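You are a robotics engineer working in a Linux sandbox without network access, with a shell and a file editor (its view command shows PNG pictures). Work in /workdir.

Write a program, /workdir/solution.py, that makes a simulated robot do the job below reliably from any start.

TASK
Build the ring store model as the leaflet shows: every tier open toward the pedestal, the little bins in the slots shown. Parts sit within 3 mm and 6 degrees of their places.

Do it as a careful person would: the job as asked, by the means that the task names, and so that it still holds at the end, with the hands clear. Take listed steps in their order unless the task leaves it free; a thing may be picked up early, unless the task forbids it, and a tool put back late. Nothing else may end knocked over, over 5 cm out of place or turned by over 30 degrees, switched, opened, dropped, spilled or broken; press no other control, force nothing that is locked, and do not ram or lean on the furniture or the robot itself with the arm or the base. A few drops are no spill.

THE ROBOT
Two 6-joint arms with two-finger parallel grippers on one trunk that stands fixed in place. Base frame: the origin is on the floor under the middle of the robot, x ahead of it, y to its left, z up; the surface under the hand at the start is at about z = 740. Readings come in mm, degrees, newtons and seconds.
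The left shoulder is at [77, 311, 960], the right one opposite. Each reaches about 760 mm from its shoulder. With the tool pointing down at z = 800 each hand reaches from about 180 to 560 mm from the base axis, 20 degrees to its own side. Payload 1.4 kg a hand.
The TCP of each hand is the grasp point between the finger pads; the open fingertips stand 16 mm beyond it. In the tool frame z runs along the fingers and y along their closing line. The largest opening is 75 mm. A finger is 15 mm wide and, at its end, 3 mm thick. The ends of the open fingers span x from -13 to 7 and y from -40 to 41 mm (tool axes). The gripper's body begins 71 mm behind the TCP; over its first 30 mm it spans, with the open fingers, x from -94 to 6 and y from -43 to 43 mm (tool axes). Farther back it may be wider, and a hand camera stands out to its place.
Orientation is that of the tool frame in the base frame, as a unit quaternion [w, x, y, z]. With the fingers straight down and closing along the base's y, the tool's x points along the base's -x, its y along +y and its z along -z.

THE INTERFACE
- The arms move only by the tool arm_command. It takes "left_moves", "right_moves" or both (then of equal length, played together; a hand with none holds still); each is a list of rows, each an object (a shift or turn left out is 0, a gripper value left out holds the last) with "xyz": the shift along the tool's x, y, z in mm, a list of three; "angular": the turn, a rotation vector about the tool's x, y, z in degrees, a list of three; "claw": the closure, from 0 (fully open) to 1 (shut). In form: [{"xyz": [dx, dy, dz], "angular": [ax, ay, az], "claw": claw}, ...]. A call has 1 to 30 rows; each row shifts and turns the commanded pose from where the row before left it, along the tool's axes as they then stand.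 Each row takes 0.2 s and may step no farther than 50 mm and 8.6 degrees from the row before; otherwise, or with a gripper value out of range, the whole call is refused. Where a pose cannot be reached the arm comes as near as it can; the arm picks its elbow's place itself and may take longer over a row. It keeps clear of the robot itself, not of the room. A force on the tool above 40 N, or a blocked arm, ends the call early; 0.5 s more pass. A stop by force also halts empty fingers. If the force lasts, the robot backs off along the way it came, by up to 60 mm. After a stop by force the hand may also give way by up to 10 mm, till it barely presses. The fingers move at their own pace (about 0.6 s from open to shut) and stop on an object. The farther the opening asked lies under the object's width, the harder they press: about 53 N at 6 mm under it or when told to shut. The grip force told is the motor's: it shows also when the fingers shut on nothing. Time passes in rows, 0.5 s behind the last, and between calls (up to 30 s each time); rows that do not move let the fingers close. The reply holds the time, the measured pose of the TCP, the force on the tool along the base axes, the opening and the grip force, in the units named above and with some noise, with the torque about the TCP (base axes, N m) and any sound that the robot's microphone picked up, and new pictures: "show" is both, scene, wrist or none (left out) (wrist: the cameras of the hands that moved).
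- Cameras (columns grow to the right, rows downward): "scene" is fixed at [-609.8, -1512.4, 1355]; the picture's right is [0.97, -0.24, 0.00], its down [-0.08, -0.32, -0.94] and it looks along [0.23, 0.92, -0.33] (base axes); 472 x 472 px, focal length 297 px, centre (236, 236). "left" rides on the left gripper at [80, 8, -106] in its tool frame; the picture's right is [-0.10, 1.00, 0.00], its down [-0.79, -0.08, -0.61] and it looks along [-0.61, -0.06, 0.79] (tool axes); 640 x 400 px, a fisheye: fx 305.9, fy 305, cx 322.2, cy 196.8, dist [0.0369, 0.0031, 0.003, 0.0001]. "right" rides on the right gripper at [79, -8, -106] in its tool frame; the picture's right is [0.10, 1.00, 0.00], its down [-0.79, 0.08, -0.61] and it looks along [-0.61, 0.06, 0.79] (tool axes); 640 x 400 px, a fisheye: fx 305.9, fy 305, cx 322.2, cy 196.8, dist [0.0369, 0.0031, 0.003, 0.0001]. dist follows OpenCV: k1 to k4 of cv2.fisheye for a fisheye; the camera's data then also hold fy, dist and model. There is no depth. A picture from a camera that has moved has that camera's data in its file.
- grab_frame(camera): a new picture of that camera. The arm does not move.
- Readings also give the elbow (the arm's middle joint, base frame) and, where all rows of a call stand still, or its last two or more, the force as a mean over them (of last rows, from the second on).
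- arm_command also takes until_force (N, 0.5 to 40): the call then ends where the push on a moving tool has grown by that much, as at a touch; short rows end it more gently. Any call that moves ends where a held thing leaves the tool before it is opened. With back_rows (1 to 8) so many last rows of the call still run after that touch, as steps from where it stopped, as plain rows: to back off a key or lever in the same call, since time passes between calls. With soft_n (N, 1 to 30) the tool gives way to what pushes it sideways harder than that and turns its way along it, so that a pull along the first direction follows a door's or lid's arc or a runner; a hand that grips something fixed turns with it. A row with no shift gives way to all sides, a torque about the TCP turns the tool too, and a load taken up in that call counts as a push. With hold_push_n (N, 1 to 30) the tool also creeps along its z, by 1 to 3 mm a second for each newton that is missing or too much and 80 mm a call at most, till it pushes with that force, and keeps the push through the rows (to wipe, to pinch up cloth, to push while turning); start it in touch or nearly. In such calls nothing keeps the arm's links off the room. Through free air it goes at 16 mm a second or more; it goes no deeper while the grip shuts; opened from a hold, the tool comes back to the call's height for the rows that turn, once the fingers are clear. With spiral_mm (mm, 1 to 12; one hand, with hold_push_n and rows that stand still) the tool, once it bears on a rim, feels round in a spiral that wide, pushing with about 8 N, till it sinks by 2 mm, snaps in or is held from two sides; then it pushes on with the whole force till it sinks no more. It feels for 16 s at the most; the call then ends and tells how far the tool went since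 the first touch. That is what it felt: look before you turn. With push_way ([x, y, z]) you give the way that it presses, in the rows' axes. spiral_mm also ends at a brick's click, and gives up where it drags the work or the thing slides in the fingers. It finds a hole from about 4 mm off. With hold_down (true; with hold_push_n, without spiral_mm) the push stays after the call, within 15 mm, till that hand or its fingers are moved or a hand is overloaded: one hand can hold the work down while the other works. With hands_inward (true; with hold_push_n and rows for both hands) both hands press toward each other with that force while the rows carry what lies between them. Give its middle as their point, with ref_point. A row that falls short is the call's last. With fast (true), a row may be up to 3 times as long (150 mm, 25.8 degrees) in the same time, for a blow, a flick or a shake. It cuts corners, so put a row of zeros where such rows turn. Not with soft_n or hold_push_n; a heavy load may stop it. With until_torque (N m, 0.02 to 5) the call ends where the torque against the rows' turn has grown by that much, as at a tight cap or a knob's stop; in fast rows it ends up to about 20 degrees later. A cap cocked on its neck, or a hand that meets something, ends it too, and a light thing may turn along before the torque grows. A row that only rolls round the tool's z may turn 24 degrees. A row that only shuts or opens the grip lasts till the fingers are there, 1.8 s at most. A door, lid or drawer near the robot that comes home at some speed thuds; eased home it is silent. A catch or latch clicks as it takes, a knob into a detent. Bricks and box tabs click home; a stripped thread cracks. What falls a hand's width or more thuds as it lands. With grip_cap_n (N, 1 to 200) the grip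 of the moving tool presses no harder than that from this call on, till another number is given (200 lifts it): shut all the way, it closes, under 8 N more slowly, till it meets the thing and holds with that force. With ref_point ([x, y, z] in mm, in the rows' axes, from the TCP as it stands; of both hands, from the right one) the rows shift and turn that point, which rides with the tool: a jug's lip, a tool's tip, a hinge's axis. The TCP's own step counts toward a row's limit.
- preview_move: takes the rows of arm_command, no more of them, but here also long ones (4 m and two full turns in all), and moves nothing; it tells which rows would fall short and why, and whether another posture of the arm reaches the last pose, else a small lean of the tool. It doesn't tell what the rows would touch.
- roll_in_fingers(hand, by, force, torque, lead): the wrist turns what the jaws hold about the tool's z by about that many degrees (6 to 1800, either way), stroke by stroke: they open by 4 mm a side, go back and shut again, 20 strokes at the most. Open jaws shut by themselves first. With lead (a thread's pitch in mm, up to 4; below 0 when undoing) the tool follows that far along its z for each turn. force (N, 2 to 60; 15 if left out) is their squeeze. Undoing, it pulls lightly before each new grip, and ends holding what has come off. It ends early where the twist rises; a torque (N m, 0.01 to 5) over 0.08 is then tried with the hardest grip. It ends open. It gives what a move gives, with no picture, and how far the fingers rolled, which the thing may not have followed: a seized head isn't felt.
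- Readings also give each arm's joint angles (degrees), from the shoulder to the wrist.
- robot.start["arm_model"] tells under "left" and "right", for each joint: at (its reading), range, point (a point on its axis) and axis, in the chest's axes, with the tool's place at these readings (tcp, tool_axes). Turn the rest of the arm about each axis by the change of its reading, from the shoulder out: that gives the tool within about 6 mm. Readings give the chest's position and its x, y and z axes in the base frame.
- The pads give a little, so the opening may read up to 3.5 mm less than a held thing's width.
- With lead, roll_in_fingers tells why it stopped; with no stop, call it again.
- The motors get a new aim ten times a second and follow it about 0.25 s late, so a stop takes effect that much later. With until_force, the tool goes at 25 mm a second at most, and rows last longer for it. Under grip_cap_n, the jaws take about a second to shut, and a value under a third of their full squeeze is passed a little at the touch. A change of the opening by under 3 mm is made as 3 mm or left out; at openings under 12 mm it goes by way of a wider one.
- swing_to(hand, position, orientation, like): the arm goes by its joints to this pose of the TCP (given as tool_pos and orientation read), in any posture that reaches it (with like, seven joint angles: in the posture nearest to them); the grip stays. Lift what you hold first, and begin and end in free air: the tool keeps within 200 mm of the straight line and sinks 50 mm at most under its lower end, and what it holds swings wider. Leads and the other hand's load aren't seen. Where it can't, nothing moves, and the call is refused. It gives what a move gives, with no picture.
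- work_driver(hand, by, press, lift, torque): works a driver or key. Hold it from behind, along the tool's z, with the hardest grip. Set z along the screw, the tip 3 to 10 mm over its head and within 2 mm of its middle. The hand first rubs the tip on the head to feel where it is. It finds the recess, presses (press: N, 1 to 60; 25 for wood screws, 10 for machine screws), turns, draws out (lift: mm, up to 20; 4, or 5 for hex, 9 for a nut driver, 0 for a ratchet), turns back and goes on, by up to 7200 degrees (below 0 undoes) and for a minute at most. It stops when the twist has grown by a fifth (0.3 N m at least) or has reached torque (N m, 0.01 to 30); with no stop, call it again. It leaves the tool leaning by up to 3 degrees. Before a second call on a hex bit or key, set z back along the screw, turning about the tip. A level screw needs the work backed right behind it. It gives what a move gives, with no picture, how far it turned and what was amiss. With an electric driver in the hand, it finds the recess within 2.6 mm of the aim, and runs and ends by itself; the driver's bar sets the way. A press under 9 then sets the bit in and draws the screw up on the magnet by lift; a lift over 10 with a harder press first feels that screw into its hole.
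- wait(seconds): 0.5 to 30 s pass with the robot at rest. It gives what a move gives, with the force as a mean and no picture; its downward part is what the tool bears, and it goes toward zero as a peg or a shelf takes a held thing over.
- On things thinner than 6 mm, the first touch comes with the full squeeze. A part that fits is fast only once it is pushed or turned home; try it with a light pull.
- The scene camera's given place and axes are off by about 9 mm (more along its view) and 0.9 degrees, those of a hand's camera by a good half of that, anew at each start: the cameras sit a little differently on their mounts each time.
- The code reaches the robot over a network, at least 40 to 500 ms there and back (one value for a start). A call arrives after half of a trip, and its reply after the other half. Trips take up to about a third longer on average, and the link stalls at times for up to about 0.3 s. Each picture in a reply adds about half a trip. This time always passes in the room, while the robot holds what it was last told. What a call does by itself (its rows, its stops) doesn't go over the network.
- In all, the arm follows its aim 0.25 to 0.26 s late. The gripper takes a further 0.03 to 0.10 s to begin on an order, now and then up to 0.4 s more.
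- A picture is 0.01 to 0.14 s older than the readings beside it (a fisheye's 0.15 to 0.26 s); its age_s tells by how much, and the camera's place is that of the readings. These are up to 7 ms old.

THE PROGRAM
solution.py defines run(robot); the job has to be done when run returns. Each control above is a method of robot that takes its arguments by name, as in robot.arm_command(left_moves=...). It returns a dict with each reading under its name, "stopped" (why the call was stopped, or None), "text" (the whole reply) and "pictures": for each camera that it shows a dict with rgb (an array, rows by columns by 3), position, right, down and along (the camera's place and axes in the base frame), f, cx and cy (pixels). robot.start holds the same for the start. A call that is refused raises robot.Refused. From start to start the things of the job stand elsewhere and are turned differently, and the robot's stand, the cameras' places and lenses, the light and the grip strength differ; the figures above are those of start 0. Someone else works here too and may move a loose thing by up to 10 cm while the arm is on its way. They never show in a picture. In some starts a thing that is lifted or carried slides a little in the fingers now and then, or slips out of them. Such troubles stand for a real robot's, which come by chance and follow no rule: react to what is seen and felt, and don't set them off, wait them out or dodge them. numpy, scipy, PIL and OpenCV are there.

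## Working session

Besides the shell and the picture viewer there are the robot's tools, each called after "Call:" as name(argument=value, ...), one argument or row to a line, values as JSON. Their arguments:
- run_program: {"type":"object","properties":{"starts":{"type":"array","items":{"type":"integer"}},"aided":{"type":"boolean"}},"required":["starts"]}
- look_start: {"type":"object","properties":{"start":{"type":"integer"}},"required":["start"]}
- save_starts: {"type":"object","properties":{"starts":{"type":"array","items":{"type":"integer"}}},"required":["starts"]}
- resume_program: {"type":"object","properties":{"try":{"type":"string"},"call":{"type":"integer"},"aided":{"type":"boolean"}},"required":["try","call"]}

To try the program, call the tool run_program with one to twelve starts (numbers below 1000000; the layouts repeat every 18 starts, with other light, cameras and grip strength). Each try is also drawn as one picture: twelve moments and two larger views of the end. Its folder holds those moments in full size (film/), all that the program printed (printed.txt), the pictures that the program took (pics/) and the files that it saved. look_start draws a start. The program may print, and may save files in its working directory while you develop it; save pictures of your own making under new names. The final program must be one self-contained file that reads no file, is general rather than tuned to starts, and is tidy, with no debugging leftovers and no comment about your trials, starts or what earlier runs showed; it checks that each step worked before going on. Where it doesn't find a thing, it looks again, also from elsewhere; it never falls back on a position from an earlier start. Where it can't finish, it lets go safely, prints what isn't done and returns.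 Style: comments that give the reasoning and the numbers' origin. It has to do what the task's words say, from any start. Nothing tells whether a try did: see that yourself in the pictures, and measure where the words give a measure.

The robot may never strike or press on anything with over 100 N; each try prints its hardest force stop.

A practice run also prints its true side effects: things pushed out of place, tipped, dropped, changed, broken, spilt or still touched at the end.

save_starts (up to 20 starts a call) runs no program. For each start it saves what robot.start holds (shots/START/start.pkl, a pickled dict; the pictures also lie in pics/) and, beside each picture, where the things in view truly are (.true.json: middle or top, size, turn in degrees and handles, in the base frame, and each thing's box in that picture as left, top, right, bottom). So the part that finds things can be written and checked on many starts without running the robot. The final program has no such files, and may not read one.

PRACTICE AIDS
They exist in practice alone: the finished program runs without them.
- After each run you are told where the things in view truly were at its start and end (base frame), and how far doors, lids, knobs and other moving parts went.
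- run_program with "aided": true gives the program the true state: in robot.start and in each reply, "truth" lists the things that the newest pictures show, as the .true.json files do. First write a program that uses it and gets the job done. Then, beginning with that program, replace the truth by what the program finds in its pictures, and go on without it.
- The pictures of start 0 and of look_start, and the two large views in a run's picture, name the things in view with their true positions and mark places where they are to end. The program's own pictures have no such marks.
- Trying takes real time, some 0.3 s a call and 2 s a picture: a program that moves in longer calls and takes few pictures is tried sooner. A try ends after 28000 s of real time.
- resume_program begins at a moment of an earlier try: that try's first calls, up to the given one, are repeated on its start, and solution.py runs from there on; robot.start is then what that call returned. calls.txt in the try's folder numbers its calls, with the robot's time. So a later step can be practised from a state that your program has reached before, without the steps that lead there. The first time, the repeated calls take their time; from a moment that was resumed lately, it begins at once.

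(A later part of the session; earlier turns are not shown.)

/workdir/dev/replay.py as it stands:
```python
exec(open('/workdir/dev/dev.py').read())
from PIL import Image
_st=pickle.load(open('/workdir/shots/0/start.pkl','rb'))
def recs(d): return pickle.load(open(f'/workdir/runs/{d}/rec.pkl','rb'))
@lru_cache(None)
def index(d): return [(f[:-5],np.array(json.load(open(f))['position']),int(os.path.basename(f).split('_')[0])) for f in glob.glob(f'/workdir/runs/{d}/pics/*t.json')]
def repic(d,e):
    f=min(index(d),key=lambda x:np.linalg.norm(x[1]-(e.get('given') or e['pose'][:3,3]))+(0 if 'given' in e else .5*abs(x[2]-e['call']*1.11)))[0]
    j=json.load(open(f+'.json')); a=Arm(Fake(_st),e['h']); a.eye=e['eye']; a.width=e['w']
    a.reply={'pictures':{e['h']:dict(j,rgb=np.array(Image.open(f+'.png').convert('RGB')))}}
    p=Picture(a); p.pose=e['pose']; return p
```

```bash
cd /workdir; cat src/55_plan.py
```

```text
# ---------------------------------------------------------------------------
# Planning: which arm takes a part, how, and by which way
# ---------------------------------------------------------------------------

HOVER = 60.0        # height from which the hand looks at a part before it comes down
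LOW_HOVER = 32.0    # the least such height, at which the fingertips just clear the part
BIN_RISE = 50.0     # a bin has to come in over its tier's studs

# `hand` is the hand's pose in the part's frame. The fingers come down in the pose `pick` at the opening `entry`
# and meet the part at `width` on their way to `aim`: they either shut on it or spread against a bin's walls.
Grasp = namedtuple("Grasp", "hand pick entry width aim cost balls")


# Where a fallen part can be pinched: the closing axis, the width, and x, y and z of points in its upright frame.
PINCHES = {"tier": [(0, 58, [0], (-16, 0, 16), (6, 20, 33)), (1, 44, (-24.5, 24.5), [0], (10, 30)),
                    (2, 39, (-24.5, 24.5), [0], [19.5])],
           "bin": [(0, 36, [0], (-19, 0, 19), [24]), (0, 33, [0], (-17, 0, 17), [8]),
                   (1, 55, (-10, 0, 10), [0], [24]), (1, 52, (-9, 0, 9), [0], [8])],
           "sign": [(0, 59, [0], [0], (5, 22, 38)), (1, 5, (-21, 21), [0], [38])],
           "pedestal": [(0, 31, [0], [0], [44])],
           "figure": [(0, 18, [0], [-11.9], [66.8]), (0, 18, [0], [23.7], [72]), (1, 48, [0], [4.2], [67]),
                      (0, 26, [0], [0], [16]), (1, 26, [0], [0], [16])]}
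LEAN = {"tier": 24, "bin": 12, "sign": 14, "pedestal": 20, "figure": 8}      # about half of what would tip each over


def clear_of(shape, hand, opening):
    """Whether the open hand gets to a pose from straight above without touching the shape."""
    balls = hand_balls(opening)
    points = apply(hand, balls[:, :3]) + np.arange(0, 66, 5)[:, None, None] * UP
    return (shape.depth(points.reshape(-1, 3)).reshape(-1, len(balls)) > balls[:, 3] + balls[:, 4]).all()


@lru_cache(maxsize=None)
def grasps_of(kind):
    grasps = []

    def add(point, yaws, pad, width, play, cost, pitches=(-30, -20, -10, 0, 10, 20, 25, 30, 35, 40, 45, 50), skew=0):
        """`pad(pitch)` is the point of the finger pads, in tool x and z, that goes to `point`.

        With a skew the hand comes down askew, and the closing fingers turn the part into line.
        """
        entry, aim = min(width + 2 * play, OPEN), 0 if play > 0 else width + 12
        for yaw, pitch, turn in product(yaws, pitches, {skew, -skew}):
            x, z = pad(pitch)
            hand, pick = (shift(*point) @ hand_down(yaw + a, pitch) @ shift(-x, 0, -z) for a in (0, turn))
            balls = hand_balls(entry, width).copy()
            if play < 0:    # what is inside the bin can touch nothing else
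                balls[apply(hand, balls[:, :3])[:, 2] < 31, 3] = -50
            # Steep hands keep the camera clear of things and give it the better view.
            grasps.append(Grasp(hand, pick, entry, width, aim, cost + ((pitch - 10) / 45) ** 2, balls))

    def tip(ahead):
        return lambda pitch: (-1 + ahead(pitch) * np.cos(pitch * RAD), 16 - ahead(pitch) * np.sin(pitch * RAD))

    far = (40, 45, 50)
    if kind == "tier":
        add((0, 0, 36), (90, -90), lambda pitch: (-7, 0), 58, 8, 0)
        for side in (-1, 1):
            add((0, 16 * side, 33), (-90 * side,), lambda pitch: (-3, 6), 58, 8, 0.8, far)
            add((24.5 * side, 0, 30), (0, 180), lambda pitch: (-3, 6), 44, 8, 0.8)
    elif kind == "bin":
        # A finger flares to one side, so its tip stands off the middle to leave equal room at the rim.
        add((0, 0, 14), (90, -90), tip(lambda pitch: 0.31 * pitch - 6), 16, -7.5, 0, range(-15, 46, 5))
        add((0, 0, 25), (90, -90), lambda pitch: (-3, 6), 37, 10, 1)
        add((0, 0, 25), (0, 180), lambda pitch: (-3, 6), 56, 9, 1)
        add((0, 0, 25), (90, -90), lambda pitch: (-3, 6), 37, 17, 2, far, skew=22)
    elif kind == "beam":
        for angle, x in ((-35, 18), (-35, 0), (-17.5, 0), (0, 0), (17.5, 0), (35, 0), (35, -18)):
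            point = apply(shift(0, -164.7, 0) @ rot(2, angle), [x, 165.8 if angle % 35 else 164.7, 9])
            add(point, (angle, angle + 180), lambda pitch: (-1.5, 13), 9, 9, (abs(angle) + abs(x)) / 50)
            add(point + 4 * UP, (angle, angle + 180), lambda pitch: (-1.5, 13), 9, 22, 4, far, skew=30)
    elif kind == "sign":
        add((0, 0, 38), (90, -90), lambda pitch: (-3, 6), 59, 8, 0)
        add((0, 0, 36), (0, 180), lambda pitch: (-3, 6), 5, 10, 0.7)
        add((0, 0, 36), (0, 180), lambda pitch: (-3, 6), 5, 22, 2, far, skew=25)
    elif kind == "pedestal":
        add((0, 0, 46), range(0, 360, 15), lambda pitch: (-3, 6), 31, 10, 0)
    elif kind == "figure":
        add((0, -11.9, 66.8), (90, -90), lambda pitch: (-4, 4), 18, 10, 0)
        add((0, 4.2, 67), (0, 180), lambda pitch: (-3, 6), 48, 8, 0.8)
        add((0, -11.9, 66.8), (90, -90), lambda pitch: (-4, 4), 18, 22, 2, far, skew=20)
    else:
        part, rest = RESTS[kind]
        for axis, width, *spots in PINCHES[part]:
            yaw = np.arctan2(rest[1, axis], rest[0, axis]) / RAD
            for x, y, z in apply(rest, list(product(*spots))) if abs(rest[2, axis]) < 0.2 else ():
                # 12 mm keep the fingertips off the table; the higher the point, the freer the hand.
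                pinch = (x, y, max(z, 12)), (yaw + 90, yaw - 90), lambda pitch: (-1.5, 9), width
                cost = (SHAPES[kind].high[2] - z) / 50
                add(*pinch, 8 if part == "tier" else 10, cost, (-50, -45, -40, -35, -30, 0, 20, 35, 40, 45, 50, 55, 60))
                if width < 40 and part != "tier":
                    add(*pinch, 19, cost + 2, (30, 45), skew=25)
        grasps = [grasp for grasp in grasps if clear_of(SHAPES[kind], grasp.pick, grasp.entry)]
    return grasps


@lru_cache(maxsize=None)
def hand_balls(*openings):
    """Balls that fill the wrist and the hand at these openings: tool x, y, z, radius, and the room each needs."""
    balls = [(x, y, -70, 16, 7) for x in (-86, -58, -30, -3) for y in (-46, -16, 16, 46)]
    balls += [(-44, 0, -110, 33, 7), (-44, 0, -140, 33, 7), (-44, 0, -170, 42, 7)]
    balls += [(85, y, -113, 22, 7) for y in (-8, 8)] + [(55, 0, -115, 14, 7), (25, 0, -115, 14, 7)]
    for z, count in ((14.3, 2), (5, 3), (-5, 4), (-17, 4), (-30, 4), (-44, 5)):
        near, far, thick = (np.interp(-z, -FINGER_CUTS[:, 0], FINGER_CUTS[:, k]) for k in (1, 2, 3))
        for x, radius in zip(np.linspace(near - thick / 2, far + thick / 3, count), np.linspace(1 / 2, 1 / 3, count) * thick):
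            balls += [(x, side * (opening / 2 + radius), z, radius, 2) for side in (-1, 1) for opening in openings]
    return np.array(balls)


class Room:
    """Distances to the table and to the things on it, each taken as solid from its top down.

    A pose that is clear of them is also clear all the way up from there.
    """

    LEVELS = TABLE_Z + np.r_[0:60:3, 60:160:4, 160:290:16].astype(np.float32)

    def __init__(self, things, low=(100, -850), high=(950, 750), cell=4.0):
        self.low, self.cell = np.array(low, float), cell
        self.size = np.ceil((np.array(high) - low) / cell).astype(int)
        tops = np.full(self.size, TABLE_Z, np.float32)
        for thing in things:
            planes = thing.shape.planes @ inverse(thing.pose)
            for corners, faces in zip(thing.shape.solids, thing.shape.faces):
                cells = self.cells(apply(thing.pose, corners))
                (i0, j0), (i1, j1) = cells.min(0), cells.max(0) + 1
                xy = self.low + cell * np.moveaxis(np.mgrid[i0:i1, j0:j1], 0, -1)
                up, free = planes[faces, 2], -xy @ planes[faces, :2].T - planes[faces, 3]
                z = (free + 0.5 * cell * np.sqrt(np.abs(1 - up * up))) / np.where(np.abs(up) < 1e-4, 1e-4, up)
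                top, bottom = z[..., up > -1e-4].min(-1), z[..., up <= -1e-4].max(-1)
                tops[i0:i1, j0:j1] = np.maximum(tops[i0:i1, j0:j1], np.where(top > bottom, top, 0))
        self.across = np.zeros((*self.size, len(self.LEVELS)), np.float32)
        for k, level in enumerate(self.LEVELS[:-1]):
            self.across[..., k + 1] = cv2.distanceTransform(np.uint8(tops <= level + 0.5), cv2.DIST_L2, 5).clip(0, 999) * cell

    @classmethod
    def about(cls, things, pose):
        """A finer one for the reach of a hand round one place."""
        near = [thing for thing in things if gap(thing.pose, pose) < 300 + thing.shape.radius]
        return cls(near, pose[:2, 3] - 300, pose[:2, 3] + 300, 2.0)

    def cells(self, points):
        return np.rint((points[..., :2] - self.low) / self.cell).astype(int).clip(0, self.size - 1)

    def distance(self, points):
        i, j = np.moveaxis(self.cells(points), -1, 0)
        above = (points[..., 2:].astype(np.float32) - self.LEVELS).clip(0)
        return np.sqrt((self.across[i, j] ** 2 + above ** 2).min(-1))


def body_distance(points):
    """Distance to the robot's own cross beam, shoulders and mast, at the size at which its controller avoids them."""
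    x, y, z = np.moveaxis(points, -1, 0)
    beam = np.linalg.norm(np.stack([x - 165, np.abs(y) - 505, z - 868]).clip(0), axis=0)
    shoulders = np.hypot((np.hypot(x - 60, np.abs(y) - 300) - 65).clip(0), (z - 980).clip(0))
    return np.minimum(np.minimum(beam, shoulders), np.hypot(x, y) - 70)


def leeway(arm, q, balls, room):
    """For joint angles: the least room that any ball has, as a multiple of what it must have."""
    def placed(T):
        return (balls[..., :3] @ T[..., :3, :3].swapaxes(-1, -2)) + T[..., None, :3, 3]

    true = placed(arm.hand_at(q))
    body = np.minimum(body_distance(true), body_distance(placed(tool_pose(arm.side, q))))
    return np.minimum((room.distance(true) - balls[..., 3]) / balls[..., 4], (body - balls[..., 3]) / 5).min(-1)


def rate(arm, hands, balls, rise, room):
    """Cost of each hand pose (by part pose and grasp): 0 is easy, infinite is impossible."""
    q = arm.joints_for(hands)
    slack = np.minimum(joint_room(q), joint_room(arm.joints_for(shift(0, 0, rise) @ hands)))
    costs = np.where(slack > 1, (1 - slack / 25).clip(0) ** 2, np.inf)
    i, j = np.nonzero(slack > 1)
    if room is not None and len(i):
        free = leeway(arm, q[i, j], balls[j], room)
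        costs[i, j] += np.where(free > 1, 1.5 * (1 - (free - 1) / 3).clip(0) ** 2, np.inf)
    return costs


def polar(side, turn, radius, z, pitch, twist):
    """A hand pose about the shoulder's axis; a turn above 0 swings it toward the robot's middle."""
    return shift(60, 300 * side, z) @ rot(2, -side * turn) @ shift(radius, 0, 0) @ hand_down(-side * twist, pitch)


def route(arm, goal, balls, room):
    """Corners of a way to the goal's joint readings: straight up, across by the joints and straight down."""
    ups = [arm.column(arm.hand_at(q), 200, 25) for q in (arm.links, goal)]
    # Drawn in to this posture, the hand and what it holds pass over the finished model.
    drawn_in = arm.joints_for(polar(arm.side, 0, 330, 1010, 5, 0))[1:4]
    # On the way the hand trails and cuts corners, so it needs more room than at rest.
    balls = np.c_[balls[:, :4], np.full(len(balls), 22)]

    @lru_cache(maxsize=None)
    def free(a, b):
        count = int(np.abs(np.subtract(a, b)).max() / 1.5) + 2
        return leeway(arm, np.linspace(a, b, count), balls, room).min()

    ways = []
    for i, j in product((0, 1, 2, 4, 6, 8), repeat=2):
        a, b = ups[0][i], ups[1][j]
        over_a, over_b = (np.r_[q[0], drawn_in, q[4:]] for q in (a, b))
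        for corners in ([a, b], [a, over_a, b], [a, over_b, b], [a, over_a, over_b, b]):
            length = 25 * (i + j) + 5 * np.linalg.norm(np.diff(corners, axis=0), axis=1).sum() + 30 * len(corners)
            ways.append((length, i, j, list(map(tuple, corners))))
    best = 0.25, None
    for _, i, j, corners in sorted(ways):
        room_left = min(free(a, b) for a, b in zip(corners, corners[1:]))
        if room_left > best[0] + 0.05:
            best = room_left, [*ups[0][1:i + 1], *np.repeat(corners, 2, 0)[:-1], *ups[1][j::-1]]
        if room_left > 1:
            break
    if best[1] is None:
        raise Setback(f"no free way for the {arm.name} arm")
    return best[1]


# A move leaves a thing at `goal` as this `kind`; `place` names a place on the model, or is None on the table.
Move = namedtuple("Move", "cost thing arm grasp goal kind place")


class Planner:
    """Chooses the next move. `things` is everything on the table, built or loose; `model` is what will stand."""

    def __init__(self, arms, things, model):
        self.arms, self.things, self.model = arms, things, model
        # The table's edges are not measured; it is there wherever the kit lay.
        corners = np.vstack([apply(t.pose, t.shape.corners)[:, :2] for t in things if t.kind != "leaflet"])
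        self.table = ConvexHull(corners).equations

    def without(self, *some):
        return [thing for thing in self.things if thing not in some]

    def options(self, grasps, poses, room, picking=False, rise=LOW_HOVER):
        """Costs by pose, arm and grasp."""
        hands = poses[:, None] @ np.array([grasp.pick if picking else grasp.hand for grasp in grasps])
        balls = np.array([grasp.balls for grasp in grasps])
        return np.stack([rate(arm, hands, balls, rise, room) for arm in self.arms], 1)

    def picks(self, thing, among=None):
        """Costs of picking a thing up, by arm and grasp; grasps like one that has failed cost more."""
        room, grasps = Room.about(among or self.without(thing), thing.pose), grasps_of(thing.kind)
        costs = self.options(grasps, thing.pose[None], room, True)[0] + [grasp.cost for grasp in grasps]
        for arm, failed in thing.failed:
            turns = [np.linalg.norm(grasp.hand[:3, :3] - failed.hand[:3, :3]) for grasp in grasps]
            costs[self.arms.index(arm)] += 1.5 * (1 - np.array(turns) / 0.5).clip(0)
        return costs

    def building(self, loose, goals):
        """The best move toward having one of the loose things at one of the goals (poses by the place's name)."""
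        kind, ends = loose[0].kind, []
        for place, goal in goals.items():
            poses = goal @ rot(2, np.arange(0, 360, max(SYMMETRY.get(kind, 360), 15)))
            rise = BIN_RISE if kind == "bin" else LOW_HOVER
            costs = self.options(grasps_of(kind), poses, Room.about(self.things, goal), rise=rise)
            ends.append((costs.min(0), poses[costs.argmin(0)], kind, place))
        return self.best_move(loose, ends)

    def righting(self, thing):
        """The best move toward standing a fallen thing up.

        The hand can tip it by about a quarter turn at a time; set down with a lean, it falls the rest of the way.
        """
        room, grasps, ends = Room(self.without(thing) + self.model, cell=3.0), grasps_of(thing.kind), []
        lying = RESTS[thing.kind].pose
        for kind in KINDS[thing.part]:
            tilt, tip = tilt_of(RESTS[kind].pose), RESTS[kind].pose @ inverse(lying)
            if tilt > tilt_of(lying) - 45:
                continue
            spots = self.spots(kind, room, 50)
            for angle in np.linspace(0, LEAN[thing.part], 3):
                lean = from_vector(np.r_[0, 0, 0, angle * unit(np.cross(tip[:3, 2], UP))])
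                lean = raised(lean, -apply(lean, SHAPES[kind].corners)[:, 2].min())
                hands, shape = [lean @ tip @ grasp.hand for grasp in grasps], SHAPES[kind].placed(lean)
                some = [g for g, hand in enumerate(hands)
                        if abs(hand[2, 1]) < 0.2 and tilt_of(hand) > 115 and clear_of(shape, hand, grasps[g].entry)]
                costs = np.full((len(spots), 2, len(grasps)), np.inf)
                if some:
                    costs[..., some] = self.options([grasps[g] for g in some], spots @ lean @ tip, room)
                    costs += np.linalg.norm(spots[:, :2, 3] - thing.pose[:2, 3], axis=1)[:, None, None] / 600
                    ends.append((costs.min(0) + angle / 15 + tilt / 30, spots[costs.argmin(0)] @ lean, kind, None))
        return self.best_move([thing], ends)

    def best_move(self, loose, ends):
        """Each of the `ends` has, by arm and grasp, the costs and poses of setting a thing there; then kind and place."""
        picks, moves = {thing: self.picks(thing) for thing in loose}, []
        for thing, (costs, poses, kind, place) in product(loose, ends):
            a, g = np.unravel_index((picks[thing] + costs).argmin(), costs.shape)
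            moves.append(Move(picks[thing][a, g] + costs[a, g], thing, self.arms[a], grasps_of(thing.kind)[g],
                              poses[a, g], kind, place))
        best = min(moves, key=lambda move: move.cost)
        if best.cost > 2.5:
            onward = np.min([end[0] for end in ends], 0)
            easiest = sorted(loose, key=lambda thing: picks[thing].min())[:3]
            best = min([best] + [self.relay(thing, picks[thing], onward) for thing in easiest], key=lambda move: move.cost)
        if best.cost == np.inf:
            best = min([best] + [move for thing in loose for move in self.clearing(thing)], key=lambda move: move.cost)
        return best

    def clearing(self, thing):
        """Moves that take a loose neighbour out of the hand's way to the thing."""
        for other in self.without(thing):
            if other.loose and gap(other.pose, thing.pose) < 170 + other.shape.radius:
                if self.picks(thing, self.without(thing, other)).min() < np.inf:
                    yield self.relay(other, self.picks(other), 0, thing)

    def rescue(self):
        """A move for a loose thing that the growing model would put out of the hands' reach, if there is one."""
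        fixed = [thing for thing in self.things if not thing.loose]
        for thing in self.without(*fixed):
            if gap(thing.pose, fixed[0].pose) < 350 and self.picks(thing, fixed + self.model).min() > 4:
                move = self.relay(thing, self.picks(thing), 0)
                if move.cost < np.inf:
                    return move
        return None

    def spots(self, kind, room, step=30):
        """Poses on the table with 25 mm of room all round."""
        shape, points = SHAPES[kind], grid((230, -640), (620, 600), step, TABLE_Z)
        turns = rot(2, np.arange(0, SYMMETRY.get(kind, 360), 15))
        poses = (np.array([shift(*point) for point in points])[:, None] @ turns).reshape(-1, 4, 4)
        outline = apply(poses, shape.corners[ConvexHull(shape.corners[:, :2]).vertices])
        inner = apply(poses, shape.points[::len(shape.points) // 25])
        i, j = np.moveaxis(room.cells(np.concatenate([outline, inner], 1)), -1, 0)
        on_table = (outline[..., :2] @ self.table[:, :2].T + self.table[:, 2]).max((1, 2)) < 0
        return poses[on_table & (room.across[i, j, 1].min(1) > 25)]

    def relay(self, thing, picks, onward, shunned=None):
        """A move to a spot on the table from which the thing can be taken in a better way."""
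        room, grasps = Room(self.without(thing) + self.model, cell=3.0), grasps_of(thing.kind)
        poses = self.spots(thing.kind, room, 30 if thing.kind == thing.part else 60)
        if shunned:
            poses = poses[np.linalg.norm(poses[:, :2, 3] - shunned.pose[:2, 3], axis=1) > 200 + thing.shape.radius]
        onward = onward + np.array([grasp.cost for grasp in grasps])
        extra = 1 + np.linalg.norm(poses[:, :2, 3] - thing.pose[:2, 3], axis=1) / 600
        # Reach alone is quick to rate; only the best spots are then checked for room.
        for check in (None, room):
            costs = self.options(grasps, poses, check)
            # Where no spot serves at once, one that can be taken in many ways leads on to another.
            variety = 12 - 4 * np.isfinite(costs).mean((1, 2))
            total = (costs + picks).min((1, 2)) + np.minimum((costs + onward).min((1, 2)), variety) + extra
            best = np.argsort(total)[:120]
            poses, costs, total, extra = poses[best], costs[best], total[best], extra[best]
        a, g = np.unravel_index((costs[0] + picks).argmin(), picks.shape)
        return Move(total[0], thing, self.arms[a], grasps[g], poses[0], thing.kind, None)

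    def refuge(self, arm):
        """A spot to set down what an arm holds."""
        room = Room(self.without(arm.load) + self.model, cell=3.0)
        poses = self.spots(arm.load.kind, room)
        costs = rate(arm, poses[:, None] @ inverse(arm.held), arm.grasp.balls[None], LOW_HOVER, room)[:, 0]
        costs += np.linalg.norm(poses[:, :2, 3] - arm.hand[:2, 3], axis=1) / 600
        if costs.min() == np.inf:
            raise Failed(f"there is no room to set the {arm.load.part} down")
        return poses[costs.argmin()]

    def views(self, point, count, distance=170):
        """Up to `count` empty arms and joint readings that show a point from different sides, beside the fingertips."""
        arms = [arm for arm in self.arms if not arm.load]
        yaws, pitches = np.array(list(product(range(0, 360, 20), (-15, 0, 15, 30, 45)))).T
        hands = np.array([shift(*point) @ hand_down(*angles) @ shift(-10, 0, -distance) for angles in zip(yaws, pitches)])
        balls = hand_balls(OPEN) + [0, 0, 0, 15, 0]
        room = Room(self.things)
        costs = np.array([rate(arm, hands[:, None], balls[None], 0, room)[:, 0] for arm in arms]) + np.abs(pitches) / 60
        for _ in range(count):
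            a, i = np.unravel_index(costs.argmin(), costs.shape)
            if costs[a, i] < np.inf:
                yield arms[a], arms[a].joints_for(hands[i])
            costs += 3 * (1 - np.abs(wrap(yaws - yaws[i])) / 100).clip(0)
```

```bash
cd /workdir; cat src/60_task.py
```

```text
# ---------------------------------------------------------------------------
# The job
# ---------------------------------------------------------------------------

# Hand poses as arguments of polar(). Between them, the two arms' survey poses show all of the table
# that is in reach, and they vary each joint enough to tell its errors from the others'.
PARK = (-50, 300, 1000, 0, 0)
SURVEY = np.array([(-50, 300, 930, 0, 35), (0, 240, 930, 0, 0), (50, 280, 930, 0, -10), (62, 400, 930, 5, -40),
          (48, 450, 900, 5, -70), (38, 480, 940, 15, 0), (30, 440, 900, 0, 65), (15, 390, 940, 5, 20),
          (0, 500, 950, 20, 10), (-22, 420, 940, 8, 40)])
SURVEY_CHANGES = np.array([(0, 0, 0, 0, 0), (6, -30, 35, 0, -20), (-6, -15, 20, 5, 20)])      # for further rounds
TABLE_LOW, TABLE_HIGH = (170, -760), (820, 650)

# For each kind: the squeeze (N) that holds it unharmed, the height over its seat at which nothing
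# touches it yet, how far (mm) it may be off there and still slide home, and how far once it is down.
# Pegs leave about 1 mm of play and let a part down nowhere else; a bin has only its tier's posts.
Handling = namedtuple("Handling", "squeeze clear play rest")
HANDLING = {"tier": Handling(20, 10, 1.0, 3), "bin": Handling(8, 28, 1.5, 2), "beam": Handling(25, 10, 1.2, 3),
            "sign": Handling(15, 10, 1.0, 3), "pedestal": Handling(15, 13, 1.0, 3), "figure": Handling(15, 12, 1.0, 3)}
PEG_BELOW = 6.0     # mm from that height down to where the pegs take hold
PRESS = 3.5         # mm commanded past a seat; the arm gives 1.3 N a mm, so this presses with about 5 N
SLIDE = 20.0        # mm that a part may slide down in the fingers before it leaves them
SEATED = 2.2        # a part that is home reads under 1 mm high, one that rests on its pegs 3.5 mm or more
CLOSE = 1.3         # a close picture must match this many times better than a distant one


def offset(kind, goal, pose):
    """How far a part is off a goal: the most that it stands aside (mm), its height (mm) and its turn (degrees)."""
    E = inverse(goal) @ pose
    E[:3, :3] = E[:3, :3] @ rot(2, wrap(yaw_of(E), SYMMETRY.get(kind, 360)) - yaw_of(E))[:3, :3]
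    feet = SHAPES[kind].corners[SHAPES[kind].corners[:, 2] < 0.1]
    moved = apply(E, feet) - feet
    return np.linalg.norm(moved[:, :2], axis=1).max(), moved[:, 2].mean(), np.linalg.norm(to_vector(E)[3:])


@contextmanager
def mending(*worse):
    """Reports a setback, and goes on after the block."""
    try:
        yield
    except (Setback, *worse) as setback:
        print(f"Setback: {setback}.")


class Builder:
    """Builds the model; `things` is all that is known to be on the table, the base first."""

    def __init__(self, robot):
        self.arms = [Arm(robot, name) for name in SIDES]
        self.things, self.steps = [], []
        self.base = self.planner = None

    def items(self, *but, move=np.eye(4)):
        return [(thing.shape, move @ thing.pose) for thing in self.things if thing not in but]

    # --- Moving about ---

    def travel(self, arm, q, **options):
        """Takes an arm, with what it holds, to these joint readings; the other one first gets out of the way."""
        for other in self.arms:
            if other is not arm:
                self.park(other)
        return self.go(arm, q, **options)

    def go(self, arm, q, opening=None, look=False):
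        balls = hand_balls(round(arm.width if opening is None else opening))
        if arm.load:
            points = arm.load.shape.points[::len(arm.load.shape.points) // 60]
            points = apply(arm.held, np.vstack([points, points - SLIDE / 2 * UP]))
            balls = np.vstack([balls, np.c_[points, np.full((len(points), 2), 3)]])
        room = Room([thing for thing in self.things if thing is not arm.load])
        return arm.follow(route(arm, q, balls, room), opening=opening, look=look)

    def park(self, arm):
        q = arm.joints_for(polar(arm.side, *PARK))
        if np.abs(arm.q - q).max() > 10:
            self.go(arm, q)

    def hover(self, arm, hand, height, **options):
        """Goes to a height over a hand pose and takes a picture."""
        return self.travel(arm, arm.column(hand, height, 4)[-1], look=True, **options)

    # --- Looking ---

    def look_round(self, change):
        pictures = []
        for arm in self.arms:
            pictures += [arm.follow([arm.joints_for(polar(arm.side, *pose))], look=True) for pose in SURVEY + change]
            arm.follow([arm.joints_for(polar(arm.side, *PARK))])
        return pictures

    def survey(self):
        """Calibrates the arms on the base, reads the bin plan and finds the parts."""
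        for arm in self.arms:
            arm.swing(arm.joints_for(polar(arm.side, *PARK)))
        pictures, sightings = [], []
        for change in SURVEY_CHANGES:
            new = self.look_round(change)
            pictures += new
            fingers = min(calibrate_eye(arm, [p for p in pictures if p.arm is arm]) for arm in self.arms)
            sightings += filter(None, map(sight_base, new))
            plan = read_bin_plan(sightings)
            if fingers > 0.5 and plan is not None and all(sum(s.picture.arm is arm for s in sightings) > 1 for arm in self.arms):
                break
        else:
            raise Failed("the cameras do not show the base with its bin plan")
        self.base = Thing("base", levelled(max(sightings, key=lambda s: s.count).pose, PLATE_Z), sightings)
        self.things.append(self.base)
        calibrate(self.arms, self.things, pictures)
        self.steps = leaflet_steps(plan)
        places = sum(self.steps, [])
        y = self.base.pose[1, 3]
        self.things += find(["leaflet"], 1, pictures, self.things, (540, y - 120), (900, y + 120))
        # The coloured parts come first: once known, they cannot be taken for grey ones.
        needed = {kind: sum(place.kind == kind for place in places)
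                  for kind in ("bin", "beam", "figure", "tier", "sign", "pedestal")}
        for kind, count in needed.items():
            self.things += find([kind], count, pictures, self.things, TABLE_LOW, TABLE_HIGH)
        calibrate(self.arms, self.things, pictures)
        self.planner = Planner(self.arms, self.things, [Thing(p.kind, self.base.pose @ p.pose) for p in places])
        for kind, count in needed.items():
            while sum(thing.part == kind for thing in self.things) < count and self.seek(kind):
                pass

    def pictures_of(self, point, count, **options):
        pictures = []
        for arm, q in self.planner.views(point, count, **options):
            with mending():
                pictures.append(self.travel(arm, q, opening=OPEN, look=True))
        return pictures

    def seek(self, part, near=None):
        """Looks for one more part, standing or fallen: round a point if one is given, then all over the table."""
        points = [(point, 2) for point in grid((300, -600), (660, 600), 170, TABLE_Z)]
        if near is not None:
            points = [(np.r_[near[:2], TABLE_Z], 4)] + sorted(points, key=lambda p: np.linalg.norm(p[0] - near))

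        def best(pictures, point, reach):
            found = pictures and find(KINDS[part], 1, pictures, self.things, point[:2] - reach, point[:2] + reach,
                                      (TABLE_Z, PLATE_Z))
            return found[0] if found else None

        for point, count in points:
            pictures = self.pictures_of(point, count)
            thing = best(pictures, point, 160)
            # A fallen part is easily taken for one that lies another way, so it must show from several sides.
            if thing and (len(thing.sightings) < 3 or thing.match < CLOSE * LOOKS[thing.kind].least):
                point = thing.pose[:3, 3]
                thing = best(pictures + self.pictures_of(point, 3, distance=130), point, 50)
            if thing and len(thing.sightings) > 1 and thing.match > CLOSE * LOOKS[thing.kind].least:
                self.things.append(thing)
                return thing
        return None

    def seek_base(self):
        """Looks for the base again; whatever stands on it has moved along."""
        built = [thing for thing in self.things if thing.place]
        items = [(thing.shape, inverse(self.base.pose) @ thing.pose) for thing in built]
        sightings = [sight_base(picture, items) for picture in self.pictures_of(self.base.pose[:3, 3], 4, distance=230)]
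        if best := max(filter(None, sightings), key=lambda sighting: sighting.count, default=None):
            move = levelled(best.pose, PLATE_Z) @ inverse(self.base.pose)
            for thing in [self.base] + built + self.planner.model:
                thing.pose = move @ thing.pose
        self.base.lost = False

    def sight(self, picture, thing, off):
        """Corrects a loose thing's pose from a close picture, if that shows it within `off` mm of where it was."""
        turns = (0, 180) if thing.kind == "tier" and off > 5 else (0,)
        sightings = [Sighting(picture, thing.kind, thing.pose @ rot(2, turn), self.items(thing), off) for turn in turns]
        best = max(sightings, key=lambda sighting: sighting.match)
        if best.match < CLOSE * LOOKS[thing.kind].least:
            return False
        thing.pose = best.pose
        if best is not sightings[0]:
            raise Setback("a tier stands the other way round")
        return True

    def expect(self, picture, thing, off):
        thing.lost = not self.sight(picture, thing, off)
        if thing.lost:
            raise Setback(f"a {thing.part} is not where it was")

    def sight_load(self, picture, others):
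        """Corrects the held part's pose in the hand, where it may have slid. Returns whether it shows."""
        arm, hand = picture.arm, picture.hand
        kind, shape, least = arm.load.kind, arm.load.shape, LOOKS[arm.load.kind].least

        def fitted(pose, trust):
            pose = track(picture, [(shape, pose)], others, hand, (2, 1, 2, 0.7, 2, 0.7), (3, 2, 2)).move @ pose
            return trust * match(picture, kind, pose, others), pose

        fits = [fitted(hand @ arm.held, 1.05)]
        for z, x in product((0, SLIDE / 2, SLIDE), (0, SLIDE / 2, -SLIDE / 2)):
            pose = hand @ shift(x, 0, z) @ arm.held
            move = search(picture, [(shape, pose)], others, hand, (6, 2, 6, 0, 9, 0), (1, 1, 1, 1, 1.5, 1))[0]
            fits.append(fitted(move @ pose, 0.9 if x or z else 1))
            best, pose = max(fits, key=lambda fit: fit[0])
            if best > CLOSE * least:
                break
        if best > least:
            arm.held = inverse(hand) @ pose
        return best > least

    def sight_site(self, picture, goal, others):
        """How the model as built so far lies in this picture, as a move from where it is thought to be."""
        built = [thing.item for thing in self.things if thing.place or thing is self.base]
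        move = search(picture, built, others, goal, (6, 6, 4, 0, 0, 0), (1.2, 1.2, 2, 1, 1, 1))[0]
        built = [(shape, move @ pose) for shape, pose in built]
        fit = track(picture, built, others, move @ goal, (3, 3, 3, 0.5, 0.5, 0.5), (4, 3, 2))
        if fit.score < 0.55:
            self.base.lost = True
            raise Setback("the model does not show where it was")
        return fit.move @ move

    # --- Picking and placing ---

    def pick(self, arm, thing, grasp):
        for attempt in range(4):
            self.expect(self.hover(arm, thing.pose @ grasp.pick, HOVER, opening=grasp.entry), thing, 8)
            goal = thing.pose @ grasp.pick
            arm.line_up(raised(goal, LOW_HOVER), HOVER - LOW_HOVER, 1.5)
            picture = arm.lower((arm.hand - goal)[2, 3], look=True)
            self.sight(picture, thing, 4)       # from down here, a neighbour may hide the part
            if np.linalg.norm((inverse(thing.pose @ grasp.pick) @ picture.hand)[:3, 3]) < 4 + attempt / 2:
                break
        else:
            raise Setback(f"the fingers do not get round the {thing.part}")
        arm.grip(grasp.aim, grip_cap_n=HANDLING[thing.part].squeeze)
        # The pads give by up to 3.5 mm; a bin's walls meet tapered fingers wider apart the less deep they stand.
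        if abs(arm.width - grasp.width) > (4.2 if thing.kind == thing.part and not grasp.aim else 7):
            arm.grip(grasp.entry)
            raise Setback(f"the fingers did not get hold of the {thing.part}")
        # Closing fingers centre the part between them, and turn it into line.
        arm.load, arm.grasp = thing, grasp
        arm.held = inverse(picture.hand) @ thing.pose @ grasp.pick @ inverse(grasp.hand)
        arm.held[1, 3] = inverse(grasp.hand)[1, 3]
        arm.lift(25)
        self.check_grip(arm)

    def check_grip(self, arm):
        """Fingers that have got to their aim are empty."""
        if abs(arm.width - arm.grasp.aim) < 1.3:
            thing, arm.load = arm.load, None
            thing.pose, thing.lost = levelled(arm.hand @ arm.held, TABLE_Z), True
            raise Setback(f"the {thing.part} has slipped out of the fingers")

    def release(self, arm):
        """Lets go, and looks at the part from above."""
        # With the press taken off the shoulder, the hand does not drop when the fingers open.
        arm.command([arm.aim - SHOULDER * (arm.aim - arm.q - arm.sag)])
        arm.load.pose, arm.load = arm.hand @ arm.held, None
        arm.grip(arm.grasp.entry)
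        return arm.lift(45, look=True)

    def set_down(self, arm, spot):
        thing = arm.load
        picture = self.hover(arm, spot @ inverse(arm.held), 30 + SLIDE)
        self.check_grip(arm)
        self.sight_load(picture, self.items(thing))
        arm.line_up(raised(spot, 10) @ inverse(arm.held), 30, 3)
        arm.lower((arm.hand @ arm.held - spot)[2, 3] + PRESS)
        picture = self.release(arm)
        thing.pose = levelled(thing.pose, TABLE_Z)
        self.expect(picture, thing, 7)

    def seat(self, arm, goal):
        """Sets the held part into its place. Each picture shows both it and the model, so the arm's errors cancel."""
        thing, handling, site = arm.load, HANDLING[arm.load.kind], np.eye(4)
        # A bin must come straight down between the posts; the last few mm onto pegs are surer along an arc.
        descend, arc = (arm.lower, 0) if thing.kind == "bin" else (arm.sink, PEG_BELOW)

        def measure(picture):
            nonlocal site
            self.check_grip(arm)
            if not self.sight_load(picture, self.items(thing, move=site)):
                raise Setback(f"the {thing.kind} does not show in the fingers")
            site = self.sight_site(picture, goal, [(thing.shape, picture.hand @ arm.held)])
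            return offset(thing.kind, site @ goal, picture.hand @ arm.held)

        def stray(hand):
            return (hand @ arm.held - site @ goal)[:2, 3]

        measure(self.hover(arm, goal @ inverse(arm.held), handling.clear + 20 + SLIDE))
        drift = np.zeros(2)
        for attempt in range(10):
            aim = shift(*-drift, handling.clear - arc)
            q = arm.sunk(arm.joints_for(aim @ site @ goal @ inverse(arm.held)), -arc)
            arm.line_up(arm.hand_at(q), 20, handling.play)
            height = measure(arm.command([arm.aim], look=True))[1]
            landing = arm.hand_at(arm.sunk(arm.links, height - handling.clear + arc)) if arc else arm.hand
            if offset(thing.kind, aim @ site @ goal, landing @ arm.held)[0] > handling.play * (1.3 + attempt / 5):
                continue
            foreseen = stray(landing)
            aside, height, _ = measure(descend(height + PRESS, look=True))
            if height > SEATED and aside < 2:       # in line, but friction has taken up the press
                aside, height, _ = measure(descend(height + PRESS / 2, look=True))
            if height < SEATED and aside < handling.rest + attempt / 20:
                return
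            drift += 0.5 * (stray(arm.hand) - foreseen - drift)
            if arc:
                arm.follow([arm.sunk(arm.links, height - handling.clear)], 4)
            else:
                arm.lift(handling.clear - height)
        raise Setback(f"the {thing.kind} does not go home")

    def sits(self, picture, thing, goal):
        """Whether a part that has been let go sits in its place; if it does not, its pose is corrected."""
        site = self.sight_site(picture, goal, [thing.item])
        sighting = Sighting(picture, thing.kind, site @ goal, self.items(thing, move=site), 5)
        thing.lost = sighting.match < LOOKS[thing.kind].least
        if thing.lost:
            raise Setback(f"the {thing.kind} is not where it was put")
        aside, height, turn = offset(thing.kind, site @ goal, sighting.pose)
        # The task allows 3 mm and 6 degrees; the rest is left for the measurement's own error.
        good = aside < HANDLING[thing.kind].rest + 0.4 and height < SEATED + 0.4 and turn < 4
        thing.pose = goal if good else inverse(site) @ sighting.pose
        return good

    def carry(self, move):
        arm, thing = move.arm, move.thing
        for _ in range(3):
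            self.pick(arm, thing, move.grasp)
            arm.held = arm.held @ RESTS[thing.kind].pose @ inverse(RESTS[move.kind].pose)
            thing.kind = move.kind
            if move.place is None:
                return self.set_down(arm, move.goal)
            self.seat(arm, move.goal)
            if self.sits(self.release(arm), thing, move.goal):
                thing.place = move.place
                return
        raise Failed(f"the {move.place} does not stay in its place")

    def empty(self, arm):
        """Takes a hand clear, and sets down on the table what it holds."""
        for _ in range(4):
            with mending():
                arm.lift(HOVER / 2)
                if self.base.lost:
                    self.seek_base()
                if arm.load:
                    self.check_grip(arm)
                    self.set_down(arm, self.planner.refuge(arm))
                return
        raise Failed(f"the {arm.name} hand does not get clear")

    def attempt(self, move):
        """Carries out a move. After a setback the hand is empty again and all is where it is thought to be."""
        with mending():
            return self.carry(move)
        move.thing.failed.append((move.arm, move.grasp))
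        # A thing that keeps going wrong may not be what it seemed.
        move.thing.lost |= len(move.thing.failed) % 2 == 0
        self.empty(move.arm)
        self.find_lost()

    def find_lost(self):
        for thing in [thing for thing in self.things if thing.lost]:
            self.things.remove(thing)
            found = self.seek(thing.part, thing.pose[:3, 3])
            if not found:
                raise Failed(f"a {thing.part} is nowhere to be found on the table")
            if found.kind == thing.kind and gap(found.pose, thing.pose) < 10:
                found.failed = thing.failed

    def missing(self, places):
        return [place for place in places if not any(thing.place == place.name for thing in self.things)]

    def next_move(self, part, places):
        """A fallen part is stood up at once, before the growing model can get in the way."""
        loose = [thing for thing in self.things if thing.loose]
        for thing in loose:
            if thing.kind != thing.part and (move := self.planner.righting(thing)).cost < np.inf:
                return move
        standing = [thing for thing in loose if thing.kind == part]
        goals = {place.name: self.base.pose @ place.pose for place in places}
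        if standing and (move := self.planner.building(standing, goals)).cost < np.inf:
            return move
        raise Failed(f"neither hand can take a {part} and set it in")

    def build(self):
        for _ in range(6):
            if move := self.planner.rescue():
                self.attempt(move)
            else:
                break
        for step in filter(None, self.steps):
            part = step[0].kind
            for _ in range(12 + 4 * len(step)):
                if not self.missing(step):
                    break
                if not any(thing.loose and thing.part == part for thing in self.things) and not self.seek(part):
                    raise Failed(f"a {part} is nowhere to be found on the table")
                self.attempt(self.next_move(part, self.missing(step)))
            if self.missing(step):
                raise Failed(f"a {part} could not be set in")
        for arm in self.arms:
            self.park(arm)

    def let_go(self):
        """Leaves the hands empty and clear; a part that has no better place is lowered till it touches."""
        for arm in self.arms:
            with mending(Failed):
                self.empty(arm)
            with mending():
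                if arm.load:
                    arm.follow(arm.column(arm.hand, TABLE_Z - (arm.hand @ arm.held)[2, 3], 8)[1:], 8, until_force=12)
            with mending():
                if arm.load:
                    self.release(arm)
                self.park(arm)


def run(robot):
    builder = Builder(robot)
    try:
        builder.survey()
        builder.build()
    except (Failed, Setback, robot.Refused) as trouble:
        print(f"Stopped: {trouble}.")
        with mending(robot.Refused):
            builder.let_go()
    missing = [place.name for step in builder.steps for place in builder.missing(step)]
    if builder.steps and not missing:
        print("The ring store is built.")
    else:
        print(f"Not done: {', '.join(missing) or 'the whole model'}.")
```

```bash
cd /workdir; cat dev/hooks.py; cat dev/stat.py; cat dev/sum.sh; cat dev/tr2.py; ls runs | tail -20
```

```text
# dev wrapper: logging, overlays, state saving
exec(open('/workdir/dev/dev.py').read())
LOG=open('log.txt','w'); IMS=[]; CALLS=[0]; T0=time.time()
def log(*a): print(*a,file=LOG,flush=True)
class Counting:
    def __init__(s,r): s.r=r; s.start=r.start; s.Refused=r.Refused
    def __getattr__(s,n):
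        f=getattr(s.r,n)
        def g(**k):
            CALLS[0]+=1; r=f(**k); x=[l for l in r['text'].split('\n') if not l.startswith(('left_','right_','chest','t:','left j','right j','stops so far','head pan'))]
            if x: log('    call',CALLS[0],x)
            return r
        return g
def gname(arm,g):
    H=g.hand; return f"{arm.name[0].upper()}w{g.width}y{wrap(yaw_of(H@rot(1,180))):.0f}p{np.arcsin(-H[2,0])/RAD:.0f}{'' if np.allclose(H,g.pick) else 'S'}"
def wrapm(cls,name,after=None,before=None):
    f=getattr(cls,name)
    def g(s,*a,**k):
        b=before(s,*a,**k) if before else None
        r=f(s,*a,**k)
        if after: after(s,r,b,*a,**k)
        return r
    setattr(cls,name,g)
def state(b):
    return dict(call=CALLS[0],steps=b.steps and [[tuple(p) for p in s] for s in b.steps],things=[(t.kind,t.pose,t.place,[]) for t in b.things],table=b.planner.table,
        arms=[{k:getattr(a,k) for k in('errors','eye','sag','way','aim')} for a in b.arms])
def restore(b,S):
    CALLS[0]=S['call']; b.steps=[[Place(*p) for p in s] for s in S['steps']]
    for k,T,p,f in S['things']: t=Thing(k,T); t.place,t.failed=p,f; b.things.append(t)
    b.base=b.things[0]; b.planner=Planner(b.arms,b.things,[Thing(p.kind,b.base.pose@p.pose) for s in b.steps for p in s]); b.planner.table=S['table']
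    for a,d in zip(b.arms,S['arms']): a.__dict__.update(d)
NM=[0]
def flush():
    if IMS: os.makedirs('m',exist_ok=True); mosaic(IMS[-16:],4,f'm/{NM[0]:03d}.jpg'); IMS.clear()
def pre_carry(b,m):
    flush(); NM[0]=CALLS[0]; os.makedirs('st',exist_ok=True); pickle.dump(state(b),open(f'st/{CALLS[0]}.pkl','wb'))
    log(f"== call {CALLS[0]} real {time.time()-T0:.0f} {m.thing.kind} {to_vector(m.thing.pose)[[0,1,5]].round()} {gname(m.arm,m.grasp)} cost {m.cost:.1f} -> {m.place or to_vector(m.goal)[[0,1,5]].round()} {m.kind[len(m.thing.part):]}")
wrapm(Builder,'carry',before=pre_carry)
def shot(p,groups,text,crop='1.7'): IMS.append(label(draw(p,groups,crop,380),f'{CALLS[0]} {text}'))
REC=[]
def rec(b,p,tag,**k): REC.append(dict(tag=tag,call=p.call,given=p.given,h=p.arm.name,pose=p.pose,eye=p.arm.eye,w=p.arm.width,things=[(t.kind,t.pose,t.place) for t in b.things],**k))
_pi=Picture.__init__
def pinit(p,arm): _pi(p,arm); p.call=CALLS[0]; p.given=[round(float(x),1) for x in arm.reply['pictures'][arm.name]['position']]; p.width=arm.width
Picture.__init__=pinit
_sight=Builder.sight
def sight(b,p,t,off):
    old=t.pose; rec(b,p,'sight',i=b.things.index(t),off=off)
    try: return _sight(b,p,t,off)
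    finally:
        m=match(p,t.kind,t.pose,b.items(t)); log(f'  sight {m:.2f} moved',to_vector(inverse(old)@t.pose)[[0,1,2,5]].round(1)); shot(p,[([t.item],b.items(t))],f'sight {m:.2f}','1.7' if m>.25 else '4')
Builder.sight=sight
LAST={}
def post_load(b,r,old,p,others): LAST['load']=(match(p,p.arm.load.kind,p.hand@p.arm.held,others),to_vector(p.arm.held@inverse(old))); rec(b,p,'load',i=b.things.index(p.arm.load),old=old,held=p.arm.held); r or shot(p,[([(p.arm.load.shape,p.hand@p.arm.held)],[])],f"load {LAST['load'][0]:.2f}",'2.5')
wrapm(Builder,'sight_load',post_load,lambda b,p,o:p.arm.held)
_track=track
def track(*a,**k): LAST['fit']=_track(*a,**k); return LAST['fit']
def post_site(b,site,_,p,goal,others):
    score=LAST['fit'].score; built=[(t.shape,site@t.pose) for t in b.things if t.place or t is b.base]; a=p.arm; rec(b,p,'site',goal=goal,site=site); LAST['site']=site,score
    if a.load:
        rel=to_vector(inverse(site@goal)@others[0][1]).round(1); log(f"  {CALLS[0]} rel {rel} site {to_vector(inverse(goal)@site@goal)[:3].round(1)} {score:.2f} load {LAST['load'][0]:.2f} {LAST['load'][1][[0,2,4]].round(1)} f {a.force.round()}")
        shot(p,[(others,built),(built,others)],f'{rel[:3]}')
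wrapm(Builder,'sight_site',post_site)
_offset=offset
def offset(k,g,T): LAST['off']=_offset(k,g,T),to_vector(inverse(g)@T); return LAST['off'][0]
def post_sits(b,r,_,p,t,goal):
    log('  sits',r,np.array(LAST['off'][0]).round(1),LAST['off'][1][[0,1,2,5]].round(1),f"site {LAST['site'][1]:.2f}"); shot(p,[([t.item],[(Shape([box(-900,900,-900,900,-900,900)],spacing=900),t.pose)])],f'done {r}','2.2')
wrapm(Builder,'sits',post_sits)
_print=print
def print(*a,**k):
    _print(*a,**k)
    if 'file' not in k: _print('!!',*a,file=LOG,flush=True)
wrapm(Arm,'grip',lambda a,r,_,o,**k:log('  grip',o,a.width,a.reply[a.name+'_finger_force']))
_cand=candidates
def candidates(kind,count,pictures,known,area):
    t=time.time(); r=_cand(kind,count,pictures,known,area)
    if SEEK[0] and r: x=max(r,key=lambda t:t.match); log(f'   cand {kind} {to_vector(x.pose)[[0,1,2,5]].round()} {x.match:.2f} n{len(x.sightings)} {time.time()-t:.0f}s')
    return r
SEEK=[0]
def post_seek(b,t,_,part,near=None):
    SEEK[0]=0; log(f' seek {part} {CALLS[0]} ->',t and (t.kind,to_vector(t.pose)[[0,1,2,5]].round(),round(t.match,2)))
    for s in t.sightings if t else (): shot(s.picture,[([(t.shape,s.pose)],b.items(t))],f'seek {s.match:.2f}','2.5')
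wrapm(Builder,'seek',post_seek,lambda b,*a,**k:SEEK.__setitem__(0,1))
def dev_run(robot,resume=None,then=None):
    b=Builder(Counting(robot))
    try:
        if resume: restore(b,pickle.load(open(resume,'rb')))
        else:
            b.survey(); log('survey',round(time.time()-T0),[(t.kind,round(t.match,2)) for t in b.things])
        (then or Builder.build)(b)
    except Exception as e:
        import traceback; log(traceback.format_exc()); print('EXC',repr(e))
    pickle.dump(REC,open('rec.pkl','wb')); flush(); print('calls',CALLS[0],'real',round(time.time()-T0),'missing',[p.name for s in b.steps for p in b.missing(s)][:3])
TRACE=[]
_cmd=Arm.command
def command(a,aims,opening=None,look=False,**k):
    e=dict(call=CALLS[0]+1,h=a.name,q0=a.q.copy(),aim0=a.aim.copy(),aims=np.array(aims),lag=a.sag.copy(),way=a.way.copy(),share=a.errors[6:12].copy(),load=a.load and a.load.kind,by=sys._getframe(1).f_code.co_name); TRACE.append(e)
    try: return _cmd(a,aims,opening,look,**k)
    finally: e.update(q=a.q.copy(),f=a.force.copy(),w=a.width)
Arm.command=command
_dev_run=dev_run
def dev_run(*a,**k):
    _dev_run(*a,**k); pickle.dump(TRACE,open('trace.pkl','wb'))
import sys,re,glob,pickle
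for d in sorted(sum([glob.glob(f'/workdir/runs/{a}*') for a in sys.argv[1:]],[])):
    L=open(d+'/log.txt').read().split('== call ')[1:]; out=[]
    try: T=pickle.load(open(d+'/trace.pkl','rb'))
    except Exception: continue
    starts=[int(b.split()[0]) for b in L]+[10**6]
    for b,a,e in zip(L,starts,starts[1:]):
        h=b.split('\n')[0]; m=re.match(r'\d+ real \d+ (.*?) \[.*\] (\S+) cost (\S+) -> (.*)',h)
        n=len(re.findall(r'\n  sight',b)); rel=len(re.findall(r' rel ',b))
        down=sum(1 for t,u in zip(T[1:],T) if a<t['call']<=e and t['by']=='go_on' and t['load'] and u['by']!='go_on')
        g=re.sub(r'y-?\d+','',m[2]); s=re.findall(r'Setback: (.*)\.',b)
        out.append(f"{a}:{m[1][:2]}{'>' if m[4].startswith('[') else ''}{g}"+(f'/p{n//2}' if n>3 else '')+(f'/d{down}' if down>1 else '')+(f'/r{rel}' if rel>2*down+3 else '')+('!' if s else ''))
    print(d.split('/')[-1],' '.join(out))
#!/bin/bash
# compact view of a run's log: $1 dir, $2 from call
awk -v c=${2:-0} -v e=${3:-99999} '/^== call/{on=($3>=c&&$3<=e)} on && !/head pan/' /workdir/runs/$1/log.txt | sed 's/  */ /g; s/\[ /[/g; s/ \]/]/g' | cut -c1-170
exec(open('/workdir/dev/replay.py').read())
np.set_printoptions(suppress=True,precision=1,linewidth=170,floatmode='fixed')
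d,A,B=sys.argv[1],int(sys.argv[2]),int(sys.argv[3]); T=pickle.load(open(f'/workdir/runs/{d}/trace.pkl','rb')); R=recs(d)
S=pickle.load(open(sorted(glob.glob(f'/workdir/runs/{d}/st/*.pkl'))[0],'rb')); arms={h:Arm(Fake(_st),h) for h in SIDES}
for a,x in zip(arms.values(),S['arms']): a.__dict__.update(x)
for e in T:
    if A<=e['call']<=B:
        a=arms[e['h']]; a.q=e['q']; a.aim=e['aims'][-1]; s=[r for r in R if r['tag']=='site' and r['call']<=e['call']]; l=[r for r in R if r['tag']=='load' and r['call']<=e['call']]
        if not s or not l: continue
        G=inverse(s[-1]['site']@s[-1]['goal']); held=l[-1]['held']
        tgt=a.hand_at(a.aim-(e['lag']+e['way']*FRICTION_LAG)*(1-a.errors[6:12]))
        print(e['call'],e['by'][:6],'at',to_vector(G@a.hand@held),'tgt',to_vector(G@tgt@held)[:3],'lag',a.aim-a.q,'sag',e['lag'],''.join('+' if w>0 else '-' for w in e['way']),'f',e['f'].round().astype(int))
020_start13
020_start17
020_start4
020_start9
021_start3
022_start11
022_start3
023_start0
023_start3
024_start0
025_start0
025_start3
026_start0
027_start5
027_start6
027_start7
027_start8
028_start8
029_start8
030_start8
```

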